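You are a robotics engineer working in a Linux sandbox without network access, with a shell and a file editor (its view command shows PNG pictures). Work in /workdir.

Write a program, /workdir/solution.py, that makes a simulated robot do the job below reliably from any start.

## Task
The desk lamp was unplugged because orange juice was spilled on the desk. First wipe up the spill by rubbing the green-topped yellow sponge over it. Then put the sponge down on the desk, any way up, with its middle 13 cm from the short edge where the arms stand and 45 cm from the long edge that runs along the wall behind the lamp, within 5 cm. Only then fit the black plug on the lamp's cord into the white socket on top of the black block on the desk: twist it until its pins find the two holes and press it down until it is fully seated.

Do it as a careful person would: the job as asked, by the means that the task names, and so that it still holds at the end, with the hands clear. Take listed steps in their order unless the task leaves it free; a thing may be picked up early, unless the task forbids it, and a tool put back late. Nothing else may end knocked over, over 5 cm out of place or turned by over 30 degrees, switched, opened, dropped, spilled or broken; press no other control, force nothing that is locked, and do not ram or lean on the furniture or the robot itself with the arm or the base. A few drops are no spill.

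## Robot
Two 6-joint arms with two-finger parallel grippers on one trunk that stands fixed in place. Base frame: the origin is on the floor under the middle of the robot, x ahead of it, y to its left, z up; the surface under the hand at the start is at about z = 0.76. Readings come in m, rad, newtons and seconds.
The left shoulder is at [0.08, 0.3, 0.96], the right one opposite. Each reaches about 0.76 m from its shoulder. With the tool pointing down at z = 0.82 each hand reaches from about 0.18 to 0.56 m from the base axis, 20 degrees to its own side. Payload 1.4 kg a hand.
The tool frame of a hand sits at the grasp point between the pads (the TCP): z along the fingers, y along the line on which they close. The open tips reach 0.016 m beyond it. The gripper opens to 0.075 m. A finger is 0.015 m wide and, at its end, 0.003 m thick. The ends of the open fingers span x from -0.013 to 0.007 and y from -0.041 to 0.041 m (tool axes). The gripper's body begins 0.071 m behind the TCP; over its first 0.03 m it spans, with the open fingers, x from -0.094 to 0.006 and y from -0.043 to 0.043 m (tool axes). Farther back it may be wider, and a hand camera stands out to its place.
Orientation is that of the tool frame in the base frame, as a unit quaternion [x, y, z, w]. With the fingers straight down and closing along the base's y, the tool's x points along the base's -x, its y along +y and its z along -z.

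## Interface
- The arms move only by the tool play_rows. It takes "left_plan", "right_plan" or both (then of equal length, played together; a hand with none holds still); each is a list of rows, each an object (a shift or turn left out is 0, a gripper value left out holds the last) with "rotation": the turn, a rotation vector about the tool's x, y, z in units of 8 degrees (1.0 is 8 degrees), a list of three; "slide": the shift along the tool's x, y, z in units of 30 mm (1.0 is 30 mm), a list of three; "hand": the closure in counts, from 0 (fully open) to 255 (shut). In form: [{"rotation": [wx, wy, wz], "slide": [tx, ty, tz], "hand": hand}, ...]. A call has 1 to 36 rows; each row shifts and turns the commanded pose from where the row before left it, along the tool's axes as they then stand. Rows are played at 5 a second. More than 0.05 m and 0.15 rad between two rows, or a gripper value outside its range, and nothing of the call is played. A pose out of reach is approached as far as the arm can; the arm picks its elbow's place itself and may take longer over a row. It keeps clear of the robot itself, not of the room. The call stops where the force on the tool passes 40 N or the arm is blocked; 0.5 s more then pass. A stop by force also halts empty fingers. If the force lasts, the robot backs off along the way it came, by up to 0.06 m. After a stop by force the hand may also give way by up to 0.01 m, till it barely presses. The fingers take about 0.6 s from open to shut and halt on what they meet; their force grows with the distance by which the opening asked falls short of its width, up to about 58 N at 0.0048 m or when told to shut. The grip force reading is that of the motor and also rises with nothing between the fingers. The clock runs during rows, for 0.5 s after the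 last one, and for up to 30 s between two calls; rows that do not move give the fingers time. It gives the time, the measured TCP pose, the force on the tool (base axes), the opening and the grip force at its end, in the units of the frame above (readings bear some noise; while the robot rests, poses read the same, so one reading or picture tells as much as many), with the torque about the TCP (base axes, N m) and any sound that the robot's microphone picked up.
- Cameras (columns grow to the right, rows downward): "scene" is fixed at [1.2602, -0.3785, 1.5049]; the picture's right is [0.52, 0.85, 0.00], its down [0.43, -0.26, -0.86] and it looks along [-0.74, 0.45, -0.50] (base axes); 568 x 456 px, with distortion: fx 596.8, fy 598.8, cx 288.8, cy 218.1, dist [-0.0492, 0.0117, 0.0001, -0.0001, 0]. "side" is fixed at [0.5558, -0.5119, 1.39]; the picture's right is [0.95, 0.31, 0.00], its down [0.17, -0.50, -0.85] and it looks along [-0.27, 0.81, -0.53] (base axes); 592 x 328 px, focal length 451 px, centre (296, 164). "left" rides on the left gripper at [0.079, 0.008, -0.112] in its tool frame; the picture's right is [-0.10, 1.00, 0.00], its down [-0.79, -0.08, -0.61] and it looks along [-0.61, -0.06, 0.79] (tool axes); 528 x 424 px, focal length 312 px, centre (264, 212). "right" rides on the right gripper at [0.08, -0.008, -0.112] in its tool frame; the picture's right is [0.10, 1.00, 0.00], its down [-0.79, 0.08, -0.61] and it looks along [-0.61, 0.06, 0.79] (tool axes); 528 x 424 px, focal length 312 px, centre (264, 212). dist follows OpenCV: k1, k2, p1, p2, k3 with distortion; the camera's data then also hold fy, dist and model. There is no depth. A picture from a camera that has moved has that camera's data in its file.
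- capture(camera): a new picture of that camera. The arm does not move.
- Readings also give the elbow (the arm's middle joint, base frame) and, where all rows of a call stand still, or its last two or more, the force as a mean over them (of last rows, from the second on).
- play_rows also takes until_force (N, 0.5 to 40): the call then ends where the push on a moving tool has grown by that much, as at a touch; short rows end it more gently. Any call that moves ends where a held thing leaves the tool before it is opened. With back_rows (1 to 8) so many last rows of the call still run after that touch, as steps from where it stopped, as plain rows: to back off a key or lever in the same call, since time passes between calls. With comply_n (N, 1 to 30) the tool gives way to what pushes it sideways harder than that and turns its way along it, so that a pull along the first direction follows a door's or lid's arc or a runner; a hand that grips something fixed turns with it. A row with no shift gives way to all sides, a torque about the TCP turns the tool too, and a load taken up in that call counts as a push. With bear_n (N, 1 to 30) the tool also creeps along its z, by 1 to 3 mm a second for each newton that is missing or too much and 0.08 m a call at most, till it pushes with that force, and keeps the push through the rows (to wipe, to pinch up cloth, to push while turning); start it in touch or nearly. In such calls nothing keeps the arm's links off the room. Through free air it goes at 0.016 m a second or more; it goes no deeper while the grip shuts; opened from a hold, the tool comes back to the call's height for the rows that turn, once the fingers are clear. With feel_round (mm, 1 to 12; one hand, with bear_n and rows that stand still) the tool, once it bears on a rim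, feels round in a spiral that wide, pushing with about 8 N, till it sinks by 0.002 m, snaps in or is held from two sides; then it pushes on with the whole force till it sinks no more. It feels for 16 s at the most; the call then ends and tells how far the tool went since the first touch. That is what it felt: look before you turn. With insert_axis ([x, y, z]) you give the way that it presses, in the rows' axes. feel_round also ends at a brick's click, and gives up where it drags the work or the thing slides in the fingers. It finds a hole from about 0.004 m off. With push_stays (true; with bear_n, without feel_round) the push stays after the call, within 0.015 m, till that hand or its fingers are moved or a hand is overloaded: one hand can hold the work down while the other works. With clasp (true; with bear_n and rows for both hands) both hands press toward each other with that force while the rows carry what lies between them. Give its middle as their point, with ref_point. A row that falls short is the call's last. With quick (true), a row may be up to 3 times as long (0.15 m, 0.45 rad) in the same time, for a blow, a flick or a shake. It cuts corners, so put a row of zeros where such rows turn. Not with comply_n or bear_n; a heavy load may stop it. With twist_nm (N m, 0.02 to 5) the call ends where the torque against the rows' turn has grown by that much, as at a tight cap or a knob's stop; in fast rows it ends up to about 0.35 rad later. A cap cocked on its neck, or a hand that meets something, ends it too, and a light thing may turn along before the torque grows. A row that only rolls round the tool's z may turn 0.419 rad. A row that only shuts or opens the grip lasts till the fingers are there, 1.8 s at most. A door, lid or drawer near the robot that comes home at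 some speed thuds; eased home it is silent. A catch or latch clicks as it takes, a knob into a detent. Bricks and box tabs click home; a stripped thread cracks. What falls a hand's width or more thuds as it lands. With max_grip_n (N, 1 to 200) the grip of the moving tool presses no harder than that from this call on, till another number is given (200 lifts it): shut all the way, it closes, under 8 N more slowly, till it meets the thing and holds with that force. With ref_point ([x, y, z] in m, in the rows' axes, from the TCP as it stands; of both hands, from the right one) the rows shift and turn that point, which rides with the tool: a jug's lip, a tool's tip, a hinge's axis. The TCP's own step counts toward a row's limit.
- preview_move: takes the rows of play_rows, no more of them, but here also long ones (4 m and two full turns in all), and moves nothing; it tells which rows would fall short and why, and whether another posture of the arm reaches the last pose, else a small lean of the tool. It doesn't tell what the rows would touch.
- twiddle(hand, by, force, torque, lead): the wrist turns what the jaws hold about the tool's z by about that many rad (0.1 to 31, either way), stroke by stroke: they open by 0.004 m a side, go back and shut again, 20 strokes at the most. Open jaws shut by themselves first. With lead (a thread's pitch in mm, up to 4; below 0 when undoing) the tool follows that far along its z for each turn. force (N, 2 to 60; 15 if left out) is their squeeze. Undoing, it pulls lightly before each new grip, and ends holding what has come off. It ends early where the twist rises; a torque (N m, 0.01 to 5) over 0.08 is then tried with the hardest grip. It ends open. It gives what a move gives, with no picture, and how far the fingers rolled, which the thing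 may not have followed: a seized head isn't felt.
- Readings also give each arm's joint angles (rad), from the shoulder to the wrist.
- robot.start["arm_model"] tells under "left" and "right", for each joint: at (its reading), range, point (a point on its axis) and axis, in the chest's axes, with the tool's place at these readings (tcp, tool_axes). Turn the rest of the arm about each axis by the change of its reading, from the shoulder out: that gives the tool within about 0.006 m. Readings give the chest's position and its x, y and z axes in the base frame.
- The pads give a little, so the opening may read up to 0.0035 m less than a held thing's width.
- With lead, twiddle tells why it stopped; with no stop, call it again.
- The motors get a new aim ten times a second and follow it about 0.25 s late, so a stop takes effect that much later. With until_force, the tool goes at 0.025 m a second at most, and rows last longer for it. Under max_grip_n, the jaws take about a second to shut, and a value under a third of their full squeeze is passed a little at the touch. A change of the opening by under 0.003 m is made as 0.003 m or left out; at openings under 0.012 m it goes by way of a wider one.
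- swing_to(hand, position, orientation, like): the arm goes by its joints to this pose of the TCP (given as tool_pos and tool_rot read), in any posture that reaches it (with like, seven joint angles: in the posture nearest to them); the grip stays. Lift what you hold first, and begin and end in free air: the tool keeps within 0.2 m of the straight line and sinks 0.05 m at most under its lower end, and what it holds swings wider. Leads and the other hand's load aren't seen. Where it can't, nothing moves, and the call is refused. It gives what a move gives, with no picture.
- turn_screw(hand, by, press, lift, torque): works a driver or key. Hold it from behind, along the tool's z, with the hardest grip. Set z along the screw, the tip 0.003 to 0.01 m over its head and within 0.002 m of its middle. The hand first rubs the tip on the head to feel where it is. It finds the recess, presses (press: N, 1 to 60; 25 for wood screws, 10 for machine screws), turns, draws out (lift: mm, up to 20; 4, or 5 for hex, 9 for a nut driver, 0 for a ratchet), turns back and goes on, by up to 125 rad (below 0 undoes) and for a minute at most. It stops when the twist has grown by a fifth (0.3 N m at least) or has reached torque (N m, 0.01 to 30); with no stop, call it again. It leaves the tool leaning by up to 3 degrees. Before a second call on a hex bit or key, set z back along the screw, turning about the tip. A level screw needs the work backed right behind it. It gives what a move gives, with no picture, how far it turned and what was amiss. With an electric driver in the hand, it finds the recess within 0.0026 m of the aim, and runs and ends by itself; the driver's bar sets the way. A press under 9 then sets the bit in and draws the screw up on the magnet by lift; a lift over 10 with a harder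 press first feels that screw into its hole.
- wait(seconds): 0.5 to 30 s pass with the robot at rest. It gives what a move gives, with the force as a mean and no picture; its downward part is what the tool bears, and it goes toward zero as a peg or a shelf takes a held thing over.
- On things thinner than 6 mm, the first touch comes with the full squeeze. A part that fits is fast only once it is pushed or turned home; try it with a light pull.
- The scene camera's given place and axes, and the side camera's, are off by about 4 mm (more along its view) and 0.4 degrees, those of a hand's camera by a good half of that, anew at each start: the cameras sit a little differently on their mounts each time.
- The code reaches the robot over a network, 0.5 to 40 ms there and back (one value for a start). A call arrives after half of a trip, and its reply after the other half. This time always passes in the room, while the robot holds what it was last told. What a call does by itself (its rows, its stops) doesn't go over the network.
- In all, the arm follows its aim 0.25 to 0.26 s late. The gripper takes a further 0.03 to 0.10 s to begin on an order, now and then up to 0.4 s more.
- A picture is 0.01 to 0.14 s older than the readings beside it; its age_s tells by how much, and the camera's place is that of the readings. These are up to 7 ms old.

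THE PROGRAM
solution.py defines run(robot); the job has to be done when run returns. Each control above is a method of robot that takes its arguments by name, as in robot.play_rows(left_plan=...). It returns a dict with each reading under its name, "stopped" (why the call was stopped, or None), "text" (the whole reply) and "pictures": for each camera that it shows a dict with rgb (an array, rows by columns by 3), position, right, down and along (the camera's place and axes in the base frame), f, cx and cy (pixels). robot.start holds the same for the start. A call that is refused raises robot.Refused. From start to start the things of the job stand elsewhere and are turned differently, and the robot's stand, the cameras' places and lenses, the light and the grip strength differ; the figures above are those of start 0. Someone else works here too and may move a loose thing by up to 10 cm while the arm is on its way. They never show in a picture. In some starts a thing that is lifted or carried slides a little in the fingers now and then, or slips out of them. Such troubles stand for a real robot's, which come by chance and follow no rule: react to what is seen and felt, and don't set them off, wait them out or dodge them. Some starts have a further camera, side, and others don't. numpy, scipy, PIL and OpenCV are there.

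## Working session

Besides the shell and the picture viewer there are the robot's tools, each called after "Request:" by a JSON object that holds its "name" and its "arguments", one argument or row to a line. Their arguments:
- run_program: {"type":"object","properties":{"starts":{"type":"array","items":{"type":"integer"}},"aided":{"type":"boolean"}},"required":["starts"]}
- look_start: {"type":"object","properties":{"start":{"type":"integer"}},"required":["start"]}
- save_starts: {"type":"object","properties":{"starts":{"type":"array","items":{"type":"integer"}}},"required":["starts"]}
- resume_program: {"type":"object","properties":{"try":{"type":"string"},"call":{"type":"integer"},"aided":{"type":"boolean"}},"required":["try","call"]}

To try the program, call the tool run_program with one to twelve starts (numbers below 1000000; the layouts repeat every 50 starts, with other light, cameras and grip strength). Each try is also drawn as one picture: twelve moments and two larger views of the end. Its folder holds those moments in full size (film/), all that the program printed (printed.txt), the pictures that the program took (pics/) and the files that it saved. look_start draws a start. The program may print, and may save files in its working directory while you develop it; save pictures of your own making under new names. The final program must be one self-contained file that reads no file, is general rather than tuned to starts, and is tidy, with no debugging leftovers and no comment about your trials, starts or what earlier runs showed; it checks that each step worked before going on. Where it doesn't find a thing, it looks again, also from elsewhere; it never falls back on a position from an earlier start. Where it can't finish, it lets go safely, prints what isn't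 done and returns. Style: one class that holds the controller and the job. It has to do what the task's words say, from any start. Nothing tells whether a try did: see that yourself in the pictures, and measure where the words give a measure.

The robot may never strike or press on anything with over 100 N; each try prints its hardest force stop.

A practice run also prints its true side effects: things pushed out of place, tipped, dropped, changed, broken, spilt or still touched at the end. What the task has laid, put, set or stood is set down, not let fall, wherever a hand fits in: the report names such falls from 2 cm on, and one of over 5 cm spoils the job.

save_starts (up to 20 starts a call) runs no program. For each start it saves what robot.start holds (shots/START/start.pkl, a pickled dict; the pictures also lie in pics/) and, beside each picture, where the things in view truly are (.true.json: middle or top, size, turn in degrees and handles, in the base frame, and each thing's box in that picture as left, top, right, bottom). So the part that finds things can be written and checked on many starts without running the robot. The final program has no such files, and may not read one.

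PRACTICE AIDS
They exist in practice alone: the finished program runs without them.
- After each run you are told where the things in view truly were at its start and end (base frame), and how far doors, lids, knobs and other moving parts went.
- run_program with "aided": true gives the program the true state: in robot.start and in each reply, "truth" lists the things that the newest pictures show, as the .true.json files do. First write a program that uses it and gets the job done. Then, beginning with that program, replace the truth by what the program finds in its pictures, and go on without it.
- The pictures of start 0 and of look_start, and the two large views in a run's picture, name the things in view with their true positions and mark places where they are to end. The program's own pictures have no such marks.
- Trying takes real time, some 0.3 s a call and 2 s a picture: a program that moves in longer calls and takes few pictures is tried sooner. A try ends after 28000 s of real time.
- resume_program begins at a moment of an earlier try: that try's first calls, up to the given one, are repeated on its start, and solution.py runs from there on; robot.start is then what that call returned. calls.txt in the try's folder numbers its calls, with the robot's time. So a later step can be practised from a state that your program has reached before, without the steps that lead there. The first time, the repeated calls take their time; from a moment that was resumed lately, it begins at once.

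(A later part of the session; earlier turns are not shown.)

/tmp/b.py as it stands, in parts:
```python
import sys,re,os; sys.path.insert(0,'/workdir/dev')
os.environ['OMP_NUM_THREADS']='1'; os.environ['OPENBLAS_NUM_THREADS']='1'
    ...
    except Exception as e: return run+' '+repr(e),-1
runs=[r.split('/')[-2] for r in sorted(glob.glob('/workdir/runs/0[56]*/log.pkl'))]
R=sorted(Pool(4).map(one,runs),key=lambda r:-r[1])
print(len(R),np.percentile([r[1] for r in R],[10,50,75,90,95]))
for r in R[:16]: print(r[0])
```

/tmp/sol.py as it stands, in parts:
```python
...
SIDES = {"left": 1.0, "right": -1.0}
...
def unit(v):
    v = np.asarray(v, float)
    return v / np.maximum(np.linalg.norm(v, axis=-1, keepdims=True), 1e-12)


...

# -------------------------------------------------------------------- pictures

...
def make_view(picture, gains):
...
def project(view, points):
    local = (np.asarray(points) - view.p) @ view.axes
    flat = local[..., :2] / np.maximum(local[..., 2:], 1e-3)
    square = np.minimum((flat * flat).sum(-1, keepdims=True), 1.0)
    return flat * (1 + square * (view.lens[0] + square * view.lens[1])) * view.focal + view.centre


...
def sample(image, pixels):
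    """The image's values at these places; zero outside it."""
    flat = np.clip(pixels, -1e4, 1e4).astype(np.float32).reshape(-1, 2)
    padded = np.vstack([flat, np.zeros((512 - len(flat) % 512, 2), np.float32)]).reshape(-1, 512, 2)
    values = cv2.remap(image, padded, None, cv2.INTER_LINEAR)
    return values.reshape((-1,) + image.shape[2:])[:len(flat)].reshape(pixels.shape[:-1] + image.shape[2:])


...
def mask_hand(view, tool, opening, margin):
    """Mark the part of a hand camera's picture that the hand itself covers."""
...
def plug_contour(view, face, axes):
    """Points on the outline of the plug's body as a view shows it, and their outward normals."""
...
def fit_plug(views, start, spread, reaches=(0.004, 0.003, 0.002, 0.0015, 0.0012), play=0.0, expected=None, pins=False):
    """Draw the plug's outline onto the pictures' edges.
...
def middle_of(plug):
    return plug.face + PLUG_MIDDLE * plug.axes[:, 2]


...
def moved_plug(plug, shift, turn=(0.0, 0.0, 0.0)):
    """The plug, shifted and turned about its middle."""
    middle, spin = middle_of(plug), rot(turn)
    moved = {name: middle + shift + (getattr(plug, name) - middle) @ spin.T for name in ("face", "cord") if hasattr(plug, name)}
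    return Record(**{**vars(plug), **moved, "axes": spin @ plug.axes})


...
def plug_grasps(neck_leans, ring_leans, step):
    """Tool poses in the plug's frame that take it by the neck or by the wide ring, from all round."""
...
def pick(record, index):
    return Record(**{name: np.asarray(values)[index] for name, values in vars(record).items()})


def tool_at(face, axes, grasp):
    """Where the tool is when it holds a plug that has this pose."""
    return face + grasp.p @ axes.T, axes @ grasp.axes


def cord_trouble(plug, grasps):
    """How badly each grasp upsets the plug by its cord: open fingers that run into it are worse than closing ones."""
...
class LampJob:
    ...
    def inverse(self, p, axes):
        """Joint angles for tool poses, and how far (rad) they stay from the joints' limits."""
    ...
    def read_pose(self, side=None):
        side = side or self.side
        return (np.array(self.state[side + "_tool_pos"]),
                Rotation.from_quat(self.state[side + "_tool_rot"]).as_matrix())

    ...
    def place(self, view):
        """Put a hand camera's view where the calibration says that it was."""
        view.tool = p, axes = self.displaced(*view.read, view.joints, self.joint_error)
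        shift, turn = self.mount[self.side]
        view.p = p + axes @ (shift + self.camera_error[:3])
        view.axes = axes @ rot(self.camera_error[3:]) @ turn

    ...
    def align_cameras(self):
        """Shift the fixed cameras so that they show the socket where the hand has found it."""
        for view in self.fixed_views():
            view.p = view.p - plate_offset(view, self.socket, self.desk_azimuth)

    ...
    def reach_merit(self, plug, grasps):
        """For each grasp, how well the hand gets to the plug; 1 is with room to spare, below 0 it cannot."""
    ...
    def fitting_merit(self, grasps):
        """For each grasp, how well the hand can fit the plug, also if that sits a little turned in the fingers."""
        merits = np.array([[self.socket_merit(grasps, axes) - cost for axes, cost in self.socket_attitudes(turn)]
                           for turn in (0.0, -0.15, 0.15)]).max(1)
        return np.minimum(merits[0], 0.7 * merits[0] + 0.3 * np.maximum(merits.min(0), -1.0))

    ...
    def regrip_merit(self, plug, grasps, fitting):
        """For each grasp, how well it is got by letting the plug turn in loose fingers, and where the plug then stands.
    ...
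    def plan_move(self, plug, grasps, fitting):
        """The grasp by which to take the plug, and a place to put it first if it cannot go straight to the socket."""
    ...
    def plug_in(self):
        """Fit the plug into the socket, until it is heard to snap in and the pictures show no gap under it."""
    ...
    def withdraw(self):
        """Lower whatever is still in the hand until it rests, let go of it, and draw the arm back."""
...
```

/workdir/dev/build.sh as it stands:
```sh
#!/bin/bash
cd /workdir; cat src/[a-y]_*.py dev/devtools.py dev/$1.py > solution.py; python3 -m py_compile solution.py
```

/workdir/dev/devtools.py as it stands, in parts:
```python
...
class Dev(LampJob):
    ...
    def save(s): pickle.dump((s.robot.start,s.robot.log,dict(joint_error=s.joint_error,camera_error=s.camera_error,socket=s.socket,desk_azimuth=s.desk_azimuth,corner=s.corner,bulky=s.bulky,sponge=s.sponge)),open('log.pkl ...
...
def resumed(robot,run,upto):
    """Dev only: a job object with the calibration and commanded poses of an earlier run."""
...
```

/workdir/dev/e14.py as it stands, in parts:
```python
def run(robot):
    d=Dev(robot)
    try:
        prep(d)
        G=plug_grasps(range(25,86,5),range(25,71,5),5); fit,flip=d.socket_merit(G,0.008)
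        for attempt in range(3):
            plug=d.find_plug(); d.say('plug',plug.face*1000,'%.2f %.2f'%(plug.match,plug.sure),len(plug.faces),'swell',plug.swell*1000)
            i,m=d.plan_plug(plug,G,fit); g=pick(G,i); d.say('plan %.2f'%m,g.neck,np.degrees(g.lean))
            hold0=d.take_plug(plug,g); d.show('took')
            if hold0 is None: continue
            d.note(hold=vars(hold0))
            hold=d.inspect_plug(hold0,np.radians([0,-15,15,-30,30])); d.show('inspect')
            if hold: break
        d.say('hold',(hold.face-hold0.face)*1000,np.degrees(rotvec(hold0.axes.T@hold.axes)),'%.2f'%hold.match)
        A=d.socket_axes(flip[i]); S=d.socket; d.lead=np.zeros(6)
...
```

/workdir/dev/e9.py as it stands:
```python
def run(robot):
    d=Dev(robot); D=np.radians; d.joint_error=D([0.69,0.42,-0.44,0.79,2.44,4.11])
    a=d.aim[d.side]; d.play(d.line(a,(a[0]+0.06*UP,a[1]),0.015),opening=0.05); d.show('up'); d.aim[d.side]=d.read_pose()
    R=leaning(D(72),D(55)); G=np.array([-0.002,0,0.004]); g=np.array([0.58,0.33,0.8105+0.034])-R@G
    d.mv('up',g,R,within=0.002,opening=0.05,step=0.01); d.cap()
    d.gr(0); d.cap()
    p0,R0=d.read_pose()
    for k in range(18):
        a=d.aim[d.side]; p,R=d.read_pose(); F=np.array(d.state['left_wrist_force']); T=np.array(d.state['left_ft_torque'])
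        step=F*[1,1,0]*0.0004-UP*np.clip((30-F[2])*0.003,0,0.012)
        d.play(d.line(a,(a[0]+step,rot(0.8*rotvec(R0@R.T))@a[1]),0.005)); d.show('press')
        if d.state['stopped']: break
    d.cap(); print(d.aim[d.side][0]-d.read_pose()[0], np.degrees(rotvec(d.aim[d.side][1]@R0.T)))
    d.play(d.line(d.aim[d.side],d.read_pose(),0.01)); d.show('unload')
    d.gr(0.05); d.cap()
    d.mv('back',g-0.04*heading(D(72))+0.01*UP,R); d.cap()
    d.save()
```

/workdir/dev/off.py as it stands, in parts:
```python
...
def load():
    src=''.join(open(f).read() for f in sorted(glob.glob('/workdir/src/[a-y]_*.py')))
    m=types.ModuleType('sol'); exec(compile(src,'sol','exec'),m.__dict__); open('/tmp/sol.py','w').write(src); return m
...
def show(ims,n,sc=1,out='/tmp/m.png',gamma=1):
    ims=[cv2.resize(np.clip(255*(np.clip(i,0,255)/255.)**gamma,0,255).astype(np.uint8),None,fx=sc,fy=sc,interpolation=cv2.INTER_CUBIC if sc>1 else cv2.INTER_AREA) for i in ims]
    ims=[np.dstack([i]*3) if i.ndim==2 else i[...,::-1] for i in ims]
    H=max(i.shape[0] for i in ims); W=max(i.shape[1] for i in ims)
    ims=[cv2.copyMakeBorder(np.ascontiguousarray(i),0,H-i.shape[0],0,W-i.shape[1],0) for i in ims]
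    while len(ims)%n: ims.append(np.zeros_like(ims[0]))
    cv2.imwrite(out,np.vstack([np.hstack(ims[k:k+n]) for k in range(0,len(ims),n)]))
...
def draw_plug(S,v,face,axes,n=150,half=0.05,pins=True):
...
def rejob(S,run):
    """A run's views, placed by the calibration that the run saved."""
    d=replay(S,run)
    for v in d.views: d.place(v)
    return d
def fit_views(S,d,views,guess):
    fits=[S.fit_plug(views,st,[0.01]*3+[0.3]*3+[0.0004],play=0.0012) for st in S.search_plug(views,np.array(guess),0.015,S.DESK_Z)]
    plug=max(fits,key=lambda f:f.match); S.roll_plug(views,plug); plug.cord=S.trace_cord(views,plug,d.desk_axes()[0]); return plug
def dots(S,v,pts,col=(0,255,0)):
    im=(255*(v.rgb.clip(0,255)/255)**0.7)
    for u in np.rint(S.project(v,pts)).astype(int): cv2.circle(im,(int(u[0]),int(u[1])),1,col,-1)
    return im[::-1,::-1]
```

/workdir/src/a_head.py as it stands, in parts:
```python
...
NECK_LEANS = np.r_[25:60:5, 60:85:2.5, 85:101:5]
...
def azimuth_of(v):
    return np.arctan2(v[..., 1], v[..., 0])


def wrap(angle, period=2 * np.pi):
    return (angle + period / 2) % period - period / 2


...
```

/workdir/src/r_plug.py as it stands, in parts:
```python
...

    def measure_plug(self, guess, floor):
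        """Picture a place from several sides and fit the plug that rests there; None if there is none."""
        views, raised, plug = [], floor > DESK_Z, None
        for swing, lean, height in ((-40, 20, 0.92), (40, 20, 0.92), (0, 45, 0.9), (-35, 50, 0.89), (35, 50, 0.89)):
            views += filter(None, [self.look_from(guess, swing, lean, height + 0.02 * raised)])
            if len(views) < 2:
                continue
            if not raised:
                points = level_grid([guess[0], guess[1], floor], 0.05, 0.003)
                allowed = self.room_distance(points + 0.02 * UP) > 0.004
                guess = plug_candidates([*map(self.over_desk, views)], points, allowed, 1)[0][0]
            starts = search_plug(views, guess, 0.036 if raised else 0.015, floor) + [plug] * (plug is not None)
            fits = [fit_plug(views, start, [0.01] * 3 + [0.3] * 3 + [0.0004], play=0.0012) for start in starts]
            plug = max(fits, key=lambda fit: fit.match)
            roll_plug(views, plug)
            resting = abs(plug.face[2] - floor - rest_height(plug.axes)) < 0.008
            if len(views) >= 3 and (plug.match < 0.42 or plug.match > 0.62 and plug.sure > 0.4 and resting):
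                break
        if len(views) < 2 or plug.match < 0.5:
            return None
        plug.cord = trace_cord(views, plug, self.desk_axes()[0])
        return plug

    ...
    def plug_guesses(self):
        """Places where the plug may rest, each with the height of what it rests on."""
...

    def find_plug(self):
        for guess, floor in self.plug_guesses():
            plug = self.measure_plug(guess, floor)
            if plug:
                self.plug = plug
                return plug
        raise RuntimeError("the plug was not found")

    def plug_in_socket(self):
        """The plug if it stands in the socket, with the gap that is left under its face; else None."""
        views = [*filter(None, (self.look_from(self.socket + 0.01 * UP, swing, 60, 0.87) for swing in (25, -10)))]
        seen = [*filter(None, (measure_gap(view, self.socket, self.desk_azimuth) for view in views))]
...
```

```bash
cd /workdir && sed -i "s#runs/0\[56\]\*/log.pkl#runs/0[3-6]*/log.pkl#; s/Pool(4)/Pool(2)/; s/R\[:16\]/R[:12]/; s/print(len(R),/print(len(R),sum(r[1]>0 for r in R),/" /tmp/b.py && time python3 /tmp/b.py; cat > /tmp/a.py <<'E'
import sys; sys.path.insert(0,'/workdir/dev')
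from off import *
np.set_printoptions(precision=1,suppress=True,linewidth=200)
S=load(); d=rejob(S,'061_start2021')
V={v.call:v for v in d.views}
p=fit_views(S,d,[V[c] for c in (188,191,196,201)],[0.6715,0.1857,0.786]); print(p.face*1000,p.match)
je=d.joint_error.copy(); ims=[]
for c in (55,185):
  v=V[c]
  for j in range(6):
    best=[]
    for a in np.arange(-5,5.1,0.25):
        d.joint_error=je+np.eye(6)[j]*np.radians(a); d.place(v)
        f=S.fit_plug([v],p,[0.001]*3+[0.02]*3+[0.0001],(0.002,0.0015,0.0012)); best.append((f.score,a,f.match))
    print(c,j,np.array(max(best)),end=' | ')
  print()
for n,k,r in d.log[182:186]: print(n,r['text'][:700].replace('\n',' ; ') if n=='capture' else r['left_wrist_force'], {k:v for k,v in r.get('pictures',{}).get('left',{}).items() if k in('age_s','f','cx','cy','dist')})
E
python3 /tmp/a.py
```

```text
128 123 [0.7 1.2 1.5 1.9 2.1]
061 2021 c95 m0.63 [13.5  1.2  1.9  2.0  0.7] off[16.1 12.7] je[-3.8  3.7 -0.7]
047 21 c46 m0.68 [12.5  1.3  1.9  1.8  0.9] off[17.2 13.1] je[-4.1  3.7 -1.1]
041 15 c41 m0.78 [3.2 2.5 1.7 3.7] off[-13.8  -5.2] je[ 4.6 -2.3  1.0]
048 80 c46 m0.86 [0.9 1.5 2.5 1.1 0.7] off[-5.2  5.7] je[ 1.1  0.7 -2.3]
047 15 c41 m0.78 [2.1 0.6 1.0 1.6] off[-14.3  -4.9] je[ 4.7 -2.2  1.1]
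041 17 c47 m0.85 [1.8 0.8 1.0 2.1 0.6] off[6.9 1.0] je[-1.7  0.9  4.4]
049 66 c46 m0.69 [0.2 0.6 2.1 0.9 0.1] off[ -4.4 -13.7] je[ 1.6 -2.7  1.5]
046 45 c37 m0.69 [0.6 1.0 2.0] off[-11.0  -0.1] je[ 2.3 -0.8 -1.7]
041 14 c41 m0.77 [0.8 0.5 2.0 1.3] off[ 0.9 -1.5] je[-0.1 -0.6  1.0]
040 40 c36 m0.71 [2.0 0.1 1.4] off[-2.7  5.8] je[ 0.6  1.1 -2.1]
048 82 c36 m0.68 [1.6 0.7 2.0] off[-6.5  3.2] je[1.6 0.8 1.3]
037 40 c36 m0.75 [1.4 0.4 1.9] off[-2.2  5.9] je[ 0.5  1.1 -2.1]
[674.3 185.8 776.2] 0.71123713
55 0 [28.9 -1.8  0.6] | 55 1 [10.2  5.   0.2] | 55 2 [12.4 -1.2  0.4] | 55 3 [16.6 -1.5  0.4] | 55 4 [18.6  3.2  0.5] | 55 5 [ 6.5 -3.8  0.1] | 
185 0 [26.8 -1.5  0.6] | 185 1 [12.5 -2.   0.3] | 185 2 [20.3 -1.   0.4] | 185 3 [20.3 -1.5  0.4] | 185 4 [29.7  2.   0.6] | 185 5 [4.3 1.  0.1] | 
play_rows [-12.7, -1.9, -3.6] {}
play_rows [-8.5, -0.5, -1.7] {}
capture taken {'f': 312.1, 'cx': 264.0, 'cy': 212.0, 'age_s': 0.093}
play_rows [-7.2, 3.9, -2.2] {}
real	3m31.251s
user	6m12.219s
sys	0m12.548s
```

```bash
cd /workdir && cat > /tmp/a.py <<'E'
import sys; sys.path.insert(0,'/workdir/dev')
from off import *
from scipy.optimize import least_squares
np.set_printoptions(precision=1,suppress=True,linewidth=200,floatmode='fixed')
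S=load(); d=rejob(S,'061_start2021')
V={v.call:v for v in d.views}
p=fit_views(S,d,[V[c] for c in (188,191,196,201)],[0.6715,0.1857,0.786]); p.axes=np.eye(3)
obs=[];ims=[]
for v in d.views:
    if v.call>207: break
    m=S.middle_of(p); x=S.project(v,m)
    if (m-v.p)@v.axes[:,2]>0 and 20<x[0]<508 and 20<x[1]<404 and S.sample(v.clear,S.project(v,S.plug_contour(v,p.face,p.axes)[0])).mean()>0.9:
        g=np.arange(-.016,.0161,.004)
        f=max([S.fit_plug([v],S.moved_plug(p,v.axes@[a,b,0]),[0.004]*3+[0.02]*3+[0.0001]) for a in g for b in g],key=lambda f:f.score)
        sh=(S.middle_of(f)-m); ray=S.unit(m-v.p); sh-=ray*(sh@ray)
        print(v.call,'plug %.2f'%f.match,sh@v.axes[:,:2]*1000,np.degrees(v.joints)); ims.append(draw_plug(S,v,f.face,f.axes,100))
        if f.match>0.45: obs.append((v.call,S.project(v,S.middle_of(f))))
pickle.dump(obs,open('/tmp/obs.pkl','wb')); show(ims,16,1)
E
python3 /tmp/a.py
```

```text
5 plug 0.73 [-3.3  2.4] [-7.5 45.1 49.5 70.3 90.2  0.8]
11 plug 0.88 [-0.9  1.2] [ -8.3   6.8 123.6   8.4  87.1   2.2]
20 plug 0.88 [ 0.7 -3.5] [10.7  4.7 96.9 77.1 86.6  2.1]
26 plug 0.87 [ 1.2 -1.1] [ 6.8 26.8 68.2 74.2 86.7  1.2]
31 plug 0.66 [-15.1  10.6] [  0.7  55.6  37.3  70.2  64.3 -44.4]
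34 plug 0.82 [-0.2 -0.6] [ 24.2  49.5  49.6  62.1 113.7  48.8]
37 plug 0.73 [ 1.0 -0.2] [ 12.7  17.5 113.2   8.6  87.6   1.9]
41 plug 0.70 [0.9 1.7] [-16.3  28.5  81.8  59.1  72.3 -43.3]
47 plug 0.88 [1.7 0.6] [ -5.9 -13.6 144.6   8.0  87.7   2.2]
50 plug 0.81 [ 0.7 -0.1] [  4.3  25.4  70.3  73.8 100.3  43.9]
55 plug 0.65 [-13.6   9.5] [  0.8  55.0  38.4  69.4  64.3 -44.7]
58 plug 0.70 [-0.0 -0.4] [ 24.1  49.1  50.2  61.7 113.7  48.8]
61 plug 0.71 [ 0.9 -0.1] [ 12.4  18.4 111.9   9.1  87.6   2.1]
65 plug 0.78 [0.4 1.8] [-16.0  29.0  80.7  59.9  72.2 -43.2]
71 plug 0.91 [1.6 0.9] [ -9.3 -12.2 143.7   7.4  88.1   2.3]
79 plug 0.68 [-12.1   8.8] [  0.9  53.3  41.1  68.7  64.3 -44.6]
82 plug 0.76 [ 0.4 -0.7] [ 24.4  47.7  52.5  60.9 113.8  48.9]
85 plug 0.68 [ 0.9 -0.2] [ 12.1  18.1 112.3   8.9  87.6   2.1]
90 plug 0.66 [-1.5  0.4] [-10.0  27.7  99.3  22.2  47.5 -42.3]
95 plug 0.78 [ 0.6 -1.1] [ 32.6  30.2  94.7  24.9 126.2  45.2]
107 plug 0.79 [1.4 0.3] [  5.8   3.4 132.3  22.6  83.9  -4.6]
141 plug 0.89 [ 2.3 -4.3] [25.0  6.8 94.9 73.8 91.2 32.3]
146 plug 0.64 [-15.1  10.8] [  1.0  55.2  37.9  69.6  64.3 -44.3]
149 plug 0.76 [ 0.4 -0.4] [ 24.7  48.8  51.1  61.2 114.0  49.3]
152 plug 0.73 [ 0.8 -0.2] [ 12.8  17.7 112.8   8.9  87.7   2.1]
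156 plug 0.86 [ 1.8 -1.6] [ 6.9 26.4 69.0 73.2 86.8  2.1]
161 plug 0.65 [-14.3  10.0] [  0.5  55.3  38.5  69.3  64.1 -44.4]
164 plug 0.75 [-0.1 -0.4] [ 24.2  48.6  51.3  61.1 113.8  49.3]
167 plug 0.68 [0.9 0.0] [ 12.4  17.4 113.2   8.6  87.5   2.1]
171 plug 0.83 [-0.6  2.0] [-16.4  28.0  82.4  58.6  72.0 -42.9]
177 plug 0.80 [1.0 0.9] [ -5.4 -13.3 144.3   8.0  88.0   2.5]
180 plug 0.84 [ 0.6 -0.4] [  4.4  24.8  71.6  73.0 100.4  44.3]
185 plug 0.60 [-10.6   7.8] [  0.8  52.5  43.2  67.2  64.0 -44.3]
188 plug 0.79 [ 0.5 -0.5] [ 24.5  47.0  54.1  59.8 113.7  49.0]
191 plug 0.72 [ 0.8 -0.1] [ 12.7  18.0 112.4   9.1  87.8   2.1]
196 plug 0.60 [-1.0  0.5] [ -9.9  27.2 100.0  21.7  47.5 -42.0]
201 plug 0.78 [ 0.1 -1.3] [ 32.2  30.7  94.0  25.2 125.9  44.8]
207 plug 0.70 [0.1 1.2] [ 11.7  44.5 106.6 -32.8  89.5   2.3]
```

View /tmp/m.png

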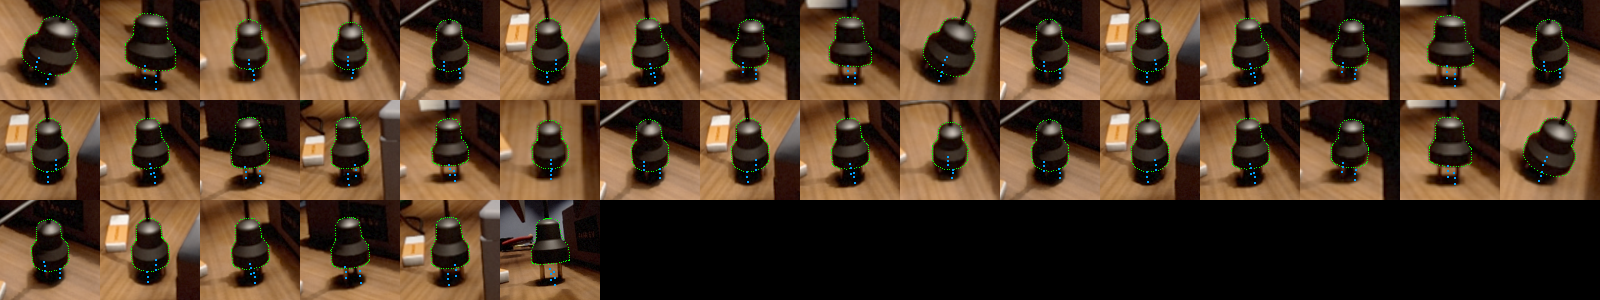

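```bash
cd /workdir && cat > /tmp/c.py <<'E'
import sys,re,os,glob,pickle,numpy as np
np.set_printoptions(precision=1,suppress=True,linewidth=200,floatmode='fixed')
out=[]
for f in sorted(glob.glob('/workdir/runs/0[4-6]*/log.pkl')):
    run=f.split('/')[-2]
    try:
        L=[l for l in open(f'/workdir/runs/{run}/trace.txt') if ' plug [' in l]
        call=int(L[0].split()[0]); n=int(re.search(r' n(\d)',L[0])[1])
    except Exception: continue
    start,log,*_=pickle.load(open(f,'rb'))
    C=[i for i,(name,k,r) in enumerate(log[:call]) if name=='capture' and k['camera']=='left'][-n:]
    r=log[C[0]-1][2]; q=np.degrees(r['left_joint angles'])[[0,1,3,4,5,6]]
    out.append((np.abs(q-[0.8,54,40,69,64.3,-44.4])[1:].sum(),run,q,np.array(r['left_wrist_force']),np.array(r['left_ft_torque'])*10))
seen=set()
for o in sorted(out,key=lambda o:o[0]):
    k=int(o[1].split('start')[1])%50
    if k not in seen and len(seen)<12: seen.add(k); print(*o[1:])
E
python3 /tmp/c.py
```

```text
Traceback (most recent call last):
  File "/tmp/c.py", line 12, in <module>
    r=log[C[0]-1][2]; q=np.degrees(r['left_joint angles'])[[0,1,3,4,5,6]]
          ~^^^
IndexError: list index out of range
```

```bash
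cd /workdir && sed -i 's/^    r=log\[C\[0\]/    if not C: continue\n&/' /tmp/c.py && python3 /tmp/c.py
```

```text
061_start2021 [  0.9  53.3  41.1  68.7  64.3 -44.6] [-6.4 -0.8 -1.3] [ 0.2 -0.1  0.5]
047_start29 [ 11.4  54.6  38.1  72.0  72.9 -44.9] [-7.6  0.6 -1.6] [ 0.3 -0.3  0.0]
041_start23 [  0.5  54.6  38.3  64.4  68.4 -48.1] [-8.1 -1.1 -1.8] [-0.1 -0.6  0.5]
049_start78 [  5.5  51.6  42.8  66.5  72.4 -45.0] [-6.7  1.4 -2.1] [ 0.0 -0.3  0.5]
048_start82 [  8.6  50.6  44.2  68.5  75.8 -44.1] [-7.7  2.0 -2.1] [ 0.1 -0.4  0.5]
049_start81 [  7.2  49.7  47.0  65.7  72.2 -44.7] [-6.9  0.4 -2.2] [0.2 0.0 0.6]
056_start80 [-10.2  50.2  47.5  57.2  62.6 -44.4] [-5.4 -1.9 -1.4] [0.5 0.3 0.1]
057_start55 [  6.6  48.8  47.2  67.9  73.8 -47.1] [-8.1 -1.0 -1.0] [ 0.3 -0.3  0.6]
048_start62 [  4.0  55.6  35.0  75.5  76.4 -43.0] [-4.6 -0.5  0.0] [ 0.3 -0.1  0.4]
049_start72 [  1.5  52.0  46.6  55.3  59.3 -51.1] [-7.6 -0.1 -1.7] [ 0.6 -0.2  0.5]
045_start43 [  3.9  46.7  52.3  59.5  68.5 -43.8] [ 0.4 -0.7  0.6] [ 0.3 -0.2  0.5]
046_start16 [  2.1  51.1  47.8  53.7  60.6 -49.9] [-2.9 -0.9 -0.5] [ 0.8 -0.2  0.6]
```

```bash
cd /workdir && cat runs/060_start2021/pics/185_left.json | tr -d ' \n' | head -c 500; echo; cat >> dev/off.py <<'E'
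def pic_view(S,d,run,name):
    """A hand view rebuilt from a saved picture; the joints come from inverse kinematics."""
    pic=json.load(open(f'/workdir/runs/{run}/pics/{name}.json')); pic['rgb']=cv2.imread(f'/workdir/runs/{run}/pics/{name}.png')[...,::-1]
    v=S.make_view(pic,d.gains[d.side]); shift,turn=d.mount[d.side]; axes=v.axes@turn.T
    v.read=(v.p-axes@shift,axes); v.joints=d.inverse(*v.read)[0]; v.opening=0.075; v.marks=None
    d.place(v); S.mask_hand(v,v.tool,v.opening,4); return v
E
cat > /tmp/a.py <<'E'
import sys; sys.path.insert(0,'/workdir/dev')
from off import *
np.set_printoptions(precision=1,suppress=True,linewidth=200,floatmode='fixed')
S=load(); d=rejob(S,'061_start2021')
vs=[pic_view(S,d,'060_start2021','%03d_left'%c) for c in (185,188,192,197,203,207)]
ims=[]
for use in (vs[:5],vs[1:5]):
    p=fit_views(S,d,use,[0.6715,0.1857,0.786]); print(p.face*1000,p.match,p.sure)
    for v in vs:
        x=S.project(v,p.face+0.04*S.UP); ims.append(cv2.getRectSubPix(np.ascontiguousarray(dots(S,v,p.cord)).astype(np.float32),(200,170),(527-x[0]-20,423-x[1])))
show(ims,6,1.4)
E
python3 /tmp/a.py
```

```text
{"position":[0.5104,0.3514,0.9794],"right":[0.8241,0.565,-0.0403],"down":[0.2424,-0.2875,0.9266],"along":[0.512,-0.7735,-0.3739],"f":312.1,"cx":264.0,"cy":212.0,"age_s":0.104}
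[670.9 185.3 777.2] 0.6239776 0.2672234936371658
[674.3 185.9 775.9] 0.73413193 0.3683193354905727
```

View /tmp/m.png

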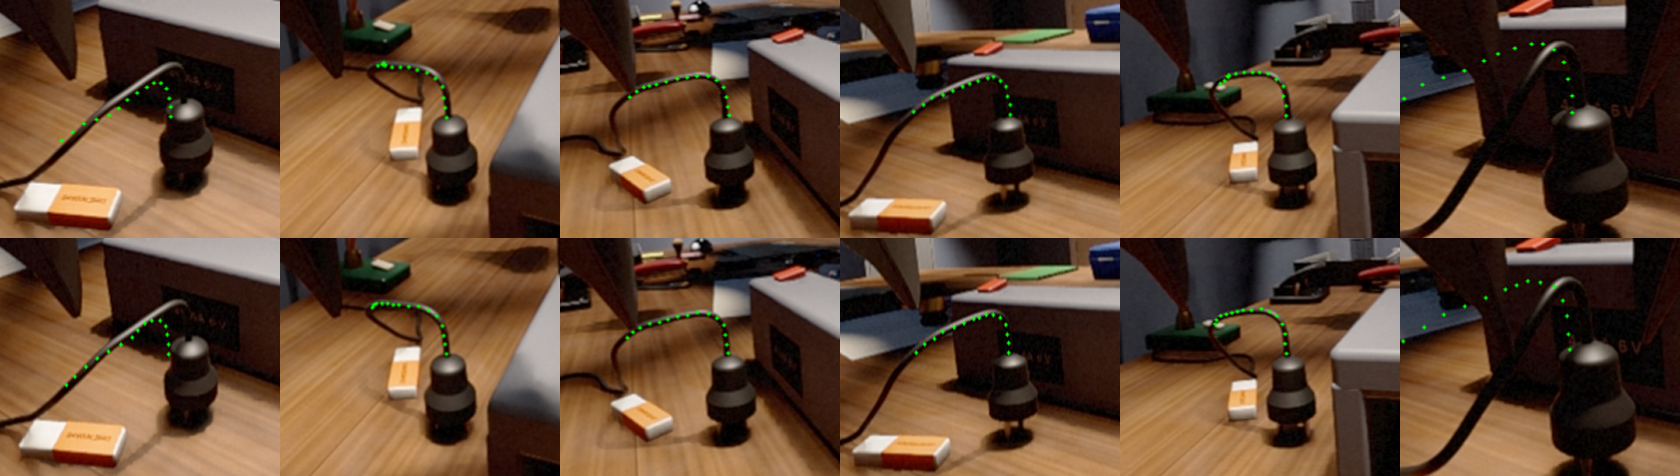

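```bash
cd /workdir && grep -n "FINGER_BALLS\s*=\|^APPROACH\|^PINCH_POINT\|^NECK_LEANS\|^FINGER_\|^HAND_BALLS" -A1 src/a_head.py | cut -c1-170; sed -n '/def overpass/,/def let_go/p' src/m_arm.py; cat > /tmp/a.py <<'E'
import sys; sys.path.insert(0,'/workdir/dev')
from off import *
np.set_printoptions(precision=0,suppress=True,linewidth=200,floatmode='fixed')
S=load(); d=rejob(S,'061_start2021')
vs=[pic_view(S,d,'060_start2021','%03d_left'%c) for c in (185,188,192,197,203,207)]
p=fit_views(S,d,vs[:5],[0.6715,0.1857,0.786])
P,A=vs[5].tool; print(((p.cord-P)@A*1000).T, 'az',np.degrees(S.azimuth_of(A[:,1]))-90,'lean',np.degrees(np.arccos(-A[2,2])))
print(((p.cord-p.face)*1000).T)
d.plug=p; d.plug_home=S.middle_of(p); d.places_tried=[]
grasps=S.plug_grasps(S.NECK_LEANS[S.NECK_LEANS<=85],range(25,71,5),5); fitting=d.fitting_merit(grasps)
rg=d.regrip_merit(p,grasps,fitting)[0].reshape(-1,72).max(1).repeat(72); fitting=np.maximum(fitting,rg-0.3*grasps.axes[:,0,1]**8)
g,place=d.plan_move(p,grasps,fitting); P,A=S.tool_at(p.face,p.axes,g); G=S.pick(g,np.newaxis)
print(place is None,g.neck,'az',np.degrees(S.azimuth_of(A[:,1]))-90,'lean',np.degrees(g.lean),'%.2f %.2f'%(d.reach_merit(p,G)[0],S.cord_trouble(p,G)[0]))
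print(((p.cord-P)@A*1000).T)
r,c=d.reach_merit(p,grasps),S.cord_trouble(p,grasps); az=np.degrees(S.wrap(S.azimuth_of((p.axes@grasps.axes)[:,:,1])-np.pi/2))
for L in np.unique(grasps.lean[grasps.neck])[::2]:
    m=np.nonzero(grasps.neck&(grasps.lean==L)&(az>-100)&(az<20))[0]; m=m[np.argsort(az[m])][::2]
    print('%.0f'%np.degrees(L),' '.join('%.0f:%.1f/%.1f'%(az[i],r[i],c[i]) for i in m))
E
python3 /tmp/a.py
```

```text
35:FINGER_BALLS = np.array([[0.001, 0.0015, 0.012, 0.004], [0.0, 0.004, -0.008, 0.007], [-0.004, 0.009, -0.025, 0.01],
36-                         [-0.007, 0.012, -0.042, 0.013], [-0.008, 0.013, -0.062, 0.015], [-0.025, 0.003, -0.012, 0.005],
--
38:HAND_BALLS = np.array([[x, y, -0.091, 0.021] for x in (-0.074, -0.044, -0.014) for y in (-0.028, 0.0, 0.028)]
39-                      + [[-0.044, 0.0, -0.13, 0.04], [-0.044, 0.0, -0.17, 0.045], [0.04, 0.0, -0.125, 0.016],
--
42:PINCH_POINT = np.array([-0.002, 0.0, 0.005])
43-GAZE = np.array([-0.33, 0.0, 0.944])
--
62:NECK_LEANS = np.r_[25:60:5, 60:85:2.5, 85:101:5]
63-# By the tilt at which the plug is let go: the chances that it ends lying to the right, standing, or lying to the left.
    def overpass(self, ends, height, load):
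        """The corners above two poses between which the hand and its load pass the things on the desk."""
        def room(poses):
            return self.clearance(*map(np.array, zip(*poses)), self.opening(), sponge=load is not SPONGE_BALLS,
                                  plug=load is not PLUG_BALLS, load=load).min()

        for rise in np.arange(0.0, 0.1, 0.015):
            over = [self.reachable(np.r_[p[:2], max(p[2], height + rise)], axes) for p, axes in ends]
            if self.bulky is None or room(self.way(*over, 0.02)) > min(0.012, room(over) - 0.002):
                break
        return over

    def travel(self, p, axes, height=SAFE_Z, load=None, within=None, step=0.03, **options):
        """Go up, over and down to a pose, as low as this height and the things on the desk allow."""
        ends = [self.pose(), (p, axes)]
        near = np.linalg.norm((p - ends[0][0])[:2]) < 0.02 and np.linalg.norm(rotvec(axes @ ends[0][1].T)) < 0.2
        over = [] if near else self.overpass(ends, height, load)
        for corner in [corner for corner, end in zip(over, ends) if corner[0][2] > end[0][2]] + ends[1:]:
            goal = self.as_read(*corner)
            self.play(self.way(self.aim[self.side], goal, step), **options)
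            if self.state["stopped"] or np.linalg.norm(self.read_pose()[0] - goal[0]) > 0.04:
                return False
        return within is None or self.settle(goal, within)

    def let_go(self, opening=FULL_OPENING, back=None):
[[ -8. -12. -16. -21. -22. -21. -18. -14. -10.  -6.  -2.  -1.   0.   3.   7.]
 [ -2.  -2.  -1.  -0.   3.   7.  11.  17.  22.  27.  32.  39.  46.  52.  57.]
 [ 37.  32.  26.  22.  16.  10.   5.   3.   1.  -3.  -4.  -2.  -0.   2.   3.]] az -48.02628240174921 lean 42.15079807230783
[[-3. -3. -3. -2. -2. -2. -3. -1. -0. -1.  1.  6. 12. 15. 18.]
 [-0. -0.  1.  1.  6. 12. 19. 25. 32. 39. 46. 50. 54. 59. 65.]
 [43. 50. 57. 64. 69. 73. 74. 74. 73. 72. 71. 69. 68. 64. 61.]]
True True az -8.594244134347548 lean 62.50000000000001 0.34 0.13
[[-11. -17. -23. -30. -35. -37. -37. -37. -37. -35. -34. -35. -35. -33. -31.]
 [ -0.  -0.   1.   2.   6.  12.  19.  26.  33.  40.  47.  51.  56.  62.  68.]
 [  0.  -3.  -6.  -8. -10. -13. -15. -14. -14. -15. -14.  -9.  -4.   0.   3.]]
25 -99:-5.1/0.0 -89:-4.5/0.0 -79:-3.9/0.0 -69:-3.4/0.1 -59:-3.0/0.7 -49:-2.6/0.9 -39:-2.3/1.1 -29:-2.1/1.2 -19:-2.0/1.2 -9:-1.9/1.2 1:-2.0/1.2 11:-2.2/1.2
35 -99:-5.2/0.0 -89:-4.2/0.0 -79:-3.3/0.0 -69:-2.4/0.3 -59:-1.7/1.2 -49:-0.8/1.2 -39:0.7/1.1 -29:-0.0/1.2 -19:-0.0/1.2 -9:-0.0/1.2 1:-0.3/1.2 11:-1.3/1.0
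45 -99:-5.6/0.0 -89:-4.0/0.0 -79:-2.7/0.2 -69:-1.5/0.9 -59:1.0/1.2 -49:1.0/1.2 -39:0.7/1.1 -29:0.6/1.2 -19:0.5/1.2 -9:0.1/1.0 1:-0.3/0.8 11:-0.8/0.6
55 -99:-6.2/0.0 -89:-4.1/0.5 -79:-2.2/0.9 -69:0.1/1.2 -59:0.7/1.2 -49:1.0/1.2 -39:1.0/1.1 -29:0.6/1.2 -19:0.6/0.9 -9:0.1/0.5 1:-0.3/0.3 11:-1.0/0.1
63 -99:-6.9/0.1 -89:-4.3/1.0 -79:-1.9/1.2 -69:-1.6/1.2 -59:-1.3/1.2 -49:-0.6/1.2 -39:0.6/1.1 -29:0.5/0.9 -19:0.4/0.5 -9:0.3/0.1 1:-0.3/0.0 11:-1.0/0.0
68 -99:-7.4/0.1 -89:-4.6/1.2 -79:-1.7/1.2 -69:-2.5/1.2 -59:-2.4/1.2 -49:-0.8/1.2 -39:-0.7/0.9 -29:-0.8/0.6 -19:-0.8/0.2 -9:-0.9/0.0 1:-0.9/0.0 11:-1.0/0.0
72 -99:-8.1/0.1 -89:-5.0/1.2 -79:-1.6/1.2 -69:-3.3/1.2 -59:-2.2/1.2 -49:-1.8/1.2 -39:-1.9/0.6 -29:-2.0/0.3 -19:-2.1/0.0 -9:-2.1/0.0 1:-2.1/0.0 11:-2.1/0.0
78 -99:-8.9/0.1 -89:-5.7/1.2 -79:-1.5/1.2 -69:-3.0/1.2 -59:-3.0/1.2 -49:-3.1/0.9 -39:-3.2/0.3 -29:-3.2/0.1 -19:-3.3/0.0 -9:-3.3/0.0 1:-3.3/0.0 11:-3.3/0.0
82 -99:-9.7/0.1 -89:-6.8/1.2 -79:-1.3/1.2 -69:-4.0/1.2 -59:-4.1/1.2 -49:-4.2/0.5 -39:-4.3/0.1 -29:-4.4/0.0 -19:-4.5/0.0 -9:-4.5/0.0 1:-4.5/0.0 11:-4.5/0.0
```

```bash
cd /workdir && python3 - <<'E'
f='src/r_plug.py'; s=open(f).read()
s=s.replace('''    def measure_plug(self, guess, floor):
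        """Picture a place from several sides and fit the plug that rests there; None if there is none."""''','''    def measure_plug(self, guess, floor, outlooks):
        """Picture a place from several sides and fit the plug that rests there; None if there is none."""''')
s=s.replace('''        for swing, lean, height in ((-40, 20, 0.92), (40, 20, 0.92), (0, 45, 0.9), (-35, 50, 0.89), (35, 50, 0.89)):
''','''        for swing, lean, height in outlooks:
''')
s=s.replace('''    def find_plug(self):
        for guess, floor in self.plug_guesses():
            plug = self.measure_plug(guess, floor)
            if plug:
                self.plug = plug
                return plug
''','''    def find_plug(self):
        """Measure the plug's pose; a place that has been tried in vain is pictured from other sides the next time."""
        tried = []
        for guess, floor in self.plug_guesses():
            repeats = sum(np.linalg.norm(guess - other) < 0.04 for other in tried)
            plug = self.measure_plug(guess, floor, PLUG_OUTLOOKS[repeats % len(PLUG_OUTLOOKS)])
            if plug:
                self.plug = plug
                return plug
            tried.append(guess)
''')
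open(f,'w').write(s)
f='src/a_head.py'; s=open(f).read()
s=s.replace('''NECK_LEANS = np.r_''','''# Rounds of pictures of the plug, as swing, lean and height of the hand: from both sides, from the left, from the right.
PLUG_OUTLOOKS = [[(-40, 20, 0.92), (40, 20, 0.92), (0, 45, 0.9), (-35, 50, 0.89), (35, 50, 0.89)],
                 [(-35, 35, 0.91), (10, 25, 0.92), (-10, 45, 0.9), (-45, 50, 0.89), (15, 50, 0.89)],
                 [(35, 35, 0.91), (-10, 25, 0.92), (10, 45, 0.9), (45, 50, 0.89), (-15, 50, 0.89)]]
NECK_LEANS = np.r_''')
open(f,'w').write(s)
E
sed -n 50,72p src/a_head.py; grep -n "measure_plug" src/*.py
python3 - <<'E'
import glob
P=[p.split('/')[-1] for p in sorted(glob.glob('/workdir/runs/060_start2021/pics/*.png'))][4:]
C=[l.split()[0] for l in open('/workdir/runs/060_start2021/calls.txt') if 'capture' in l]
print([(c,p) for c,p in zip(C,P) if 200<int(p[:3])<232])
E
sed -n '/def __init__/,/def shoulder/p' src/m_arm.py; sed -n '196,208p' runs/060_start2021/calls.txt | tr '\n' ';'
```

```text
PLATE_HALF, PLATE_ROUNDING = 0.0425, 0.0035
# The desk as furnished: the room that the hand has, and where the lamp's cord is anchored (desk axes).
WALL_BEHIND_SOCKET, BULKY_HEIGHT = 0.165, 0.092
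LAMP_FROM_SOCKET = np.array([0.26, 0.04, 0.0])
# The plug's outline: distance from its face toward the cord, and radius.
PLUG_PROFILE = np.array([[0, 0], [0, 18], [12, 18], [21, 12.6], [35.5, 11.3], [39, 8.5], [40, 4.5], [40.1, 0]]) / 1000
PLUG_MIDDLE = 0.016
PIN_OFFSET, PIN_LENGTH, PIN_RADIUS = 0.0095, 0.019, 0.0023
PIN_CONTRASTS = np.array([[0.5, 1.2, 0.0], [0.5, 0.0, 0.0], [0.0, -0.1, 1.0]], np.float32)
# Where the pins are set down, likeliest first: steps along and across the camera's view, and a turn of the plug.
SEARCH_STEPS = [(0, 0, 0)] + sorted(product(range(-3, 4), repeat=3), key=lambda steps: np.square(steps) @ [0.7, 1.6, 1.1])
SEARCH_PATTERN = np.array(SEARCH_STEPS) * [0.0025, 0.002, 0.17]
# Rounds of pictures of the plug, as swing, lean and height of the hand: from both sides, from the left, from the right.
PLUG_OUTLOOKS = [[(-40, 20, 0.92), (40, 20, 0.92), (0, 45, 0.9), (-35, 50, 0.89), (35, 50, 0.89)],
                 [(-35, 35, 0.91), (10, 25, 0.92), (-10, 45, 0.9), (-45, 50, 0.89), (15, 50, 0.89)],
                 [(35, 35, 0.91), (-10, 25, 0.92), (10, 45, 0.9), (45, 50, 0.89), (-15, 50, 0.89)]]
NECK_LEANS = np.r_[25:60:5, 60:85:2.5, 85:101:5]
# By the tilt at which the plug is let go: the chances that it ends lying to the right, standing, or lying to the left.
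ENDINGS = {-90: (1.0, 0.0, 0.0), -55: (0.95, 0.05, 0.0), -25: (0.7, 0.2, 0.1), 0: (0.3, 0.4, 0.3),
           25: (0.1, 0.2, 0.7), 55: (0.0, 0.05, 0.95), 90: (0.0, 0.0, 1.0)}
# The pushes on the plug (N), each with how far it is rocked (rad), and the rocking's shares outward and sideways.
PUSHES = ((28.0, 0.05), (31.0, 0.07), (34.0, 0.04), (34.0, 0.1), (37.0, -0.04), (37.0, 0.07))
ROCKING = np.array([[0.0, 0.0], [1.0, 0.0], [0.5, 0.7], [0.5, -0.7], [1.0, 0.0], [0.0, 0.0], [0.4, 0.0]])
src/r_plug.py:4:    def measure_plug(self, guess, floor, outlooks):
src/r_plug.py:67:            plug = self.measure_plug(guess, floor, PLUG_OUTLOOKS[repeats % len(PLUG_OUTLOOKS)])
[('177', '203_left.png'), ('181', '207_left.png'), ('186', '213_left.png'), ('189', '216_left.png'), ('198', '226_left.png'), ('201', '229_left.png')]
    def __init__(self, robot):
        self.robot = robot
        self.state = robot.start
        self.side = "left"
        self.aim = {side: self.read_pose(side) for side in SIDES}
        pictures = robot.start["pictures"]
        self.gains = {name: white_balance(picture) for name, picture in pictures.items()}
        self.first_views = {name: make_view(picture, self.gains[name]) for name, picture in pictures.items()}
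        self.mount = {}
        for side in SIDES:
            (p, axes), view = self.aim[side], self.first_views[side]
            self.mount[side] = axes.T @ (view.p - p), axes.T @ view.axes
            mask_hand(view, (p, axes), self.state[side + "_grip_width"], 12)
        self.joint_error = np.zeros(6)
        self.camera_error = np.zeros(6)
        self.lead = np.zeros(6)
        self.shut = False
        self.snapped = False
        self.views = []
        self.socket = None
        self.desk_azimuth = None
        self.corner = None
        self.bulky = None
        self.sponge = None
        self.plug = None
        self.plug_home = None
        self.places_tried = []

    # -------------------------------------------------------------- kinematics

    def shoulder(self, side=None):
196 237.6 s play_rows;197 238.4 s play_rows;198 238.4 s capture;199 241.4 s play_rows;200 242.1 s play_rows;201 242.2 s capture;202 244.6 s play_rows;203 245.3 s play_rows;204 245.3 s capture;205 246.8 s play_rows;206 248.3 s play_rows;207 249.1 s play_rows;208 249.1 s capture;
```

```bash
cd /workdir && (sed '/^def run(robot)/,$d' dev/full.py; cat <<'E'
def run(robot):
    global Dev
    Dev=Full
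    d=resumed(robot,'061_start2021',0); d.state=robot.start; d.aim={s:d.read_pose(s) for s in SIDES}
    d.align_cameras()
    d.plug=Record(face=np.array([0.671,0.185,0.777]),axes=np.eye(3)); d.plug_home=middle_of(d.plug)
    try: d.plug_in(); print('done')
    except RuntimeError as e: print(e)
    d.withdraw(); d.save()
E
) > dev/e21.py && bash dev/build.sh e21
```

```text
(no output)
```

Request:
{"name": "resume_program", "arguments": {
  "try": "060_start2021",
  "call": 197,
  "aided": true
}}

```text
start 2021: the program ran to its end; ended at 856 s after 460 calls; force stops 0; side effects: none; picture: runs/062_start2021/film.png
truly, at the start (base frame, m): sponge middle [0.383, 0.25, 0.776]; desk middle [1.185, -0.18, 0.38], turned 0.0 degrees; lamp plug middle [0.653, 0.172, 0.789], turned 105.0 degrees; desk socket middle [0.58, 0.38, 0.794], turned 0.0 degrees; magnifying glass middle [0.4, -0.26, 0.769], turned 12.0 degrees; ruler middle [0.5, -0.355, 0.761], turned 1.0 degrees; coin middle [0.48, -0.185, 0.761], turned 150.0 degrees; coin middle [0.55, -0.18, 0.761], turned 0.0 degrees; coin middle [0.515, -0.14, 0.761], turned 50.0 degrees; coin middle [0.565, -0.125, 0.761], turned 100.0 degrees; calculator middle [0.7, -0.22, 0.77], turned -8.0 degrees; highlighter middle [0.81, -0.27, 0.769], turned 75.0 degrees; usb stick middle [0.79, -0.12, 0.764], turned 40.0 degrees
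truly, at the end (base frame, m): sponge middle [0.382, -0.001, 0.776]; desk middle [1.185, -0.18, 0.38], turned 0.0 degrees; lamp plug middle [0.58, 0.38, 0.816], turned 0.0 degrees; desk socket middle [0.58, 0.38, 0.794], turned 0.0 degrees; magnifying glass middle [0.4, -0.26, 0.769], turned 12.0 degrees; ruler middle [0.5, -0.355, 0.761], turned 1.0 degrees; coin middle [0.48, -0.185, 0.761], turned 150.0 degrees; coin middle [0.515, -0.14, 0.761], turned 50.0 degrees; coin middle [0.55, -0.18, 0.761], turned 0.0 degrees; coin middle [0.565, -0.125, 0.761], turned 100.0 degrees
truly, parts that move: note checker switch turns from -12 (shut) to 12 (open) degrees: -12 at the start, -12 to -12 on the way, -12 at the end; desk lamp switch turns from -12 (shut) to 12 (open) degrees: 12 at the start, 12 to 12 on the way, 12 at the end
done
```

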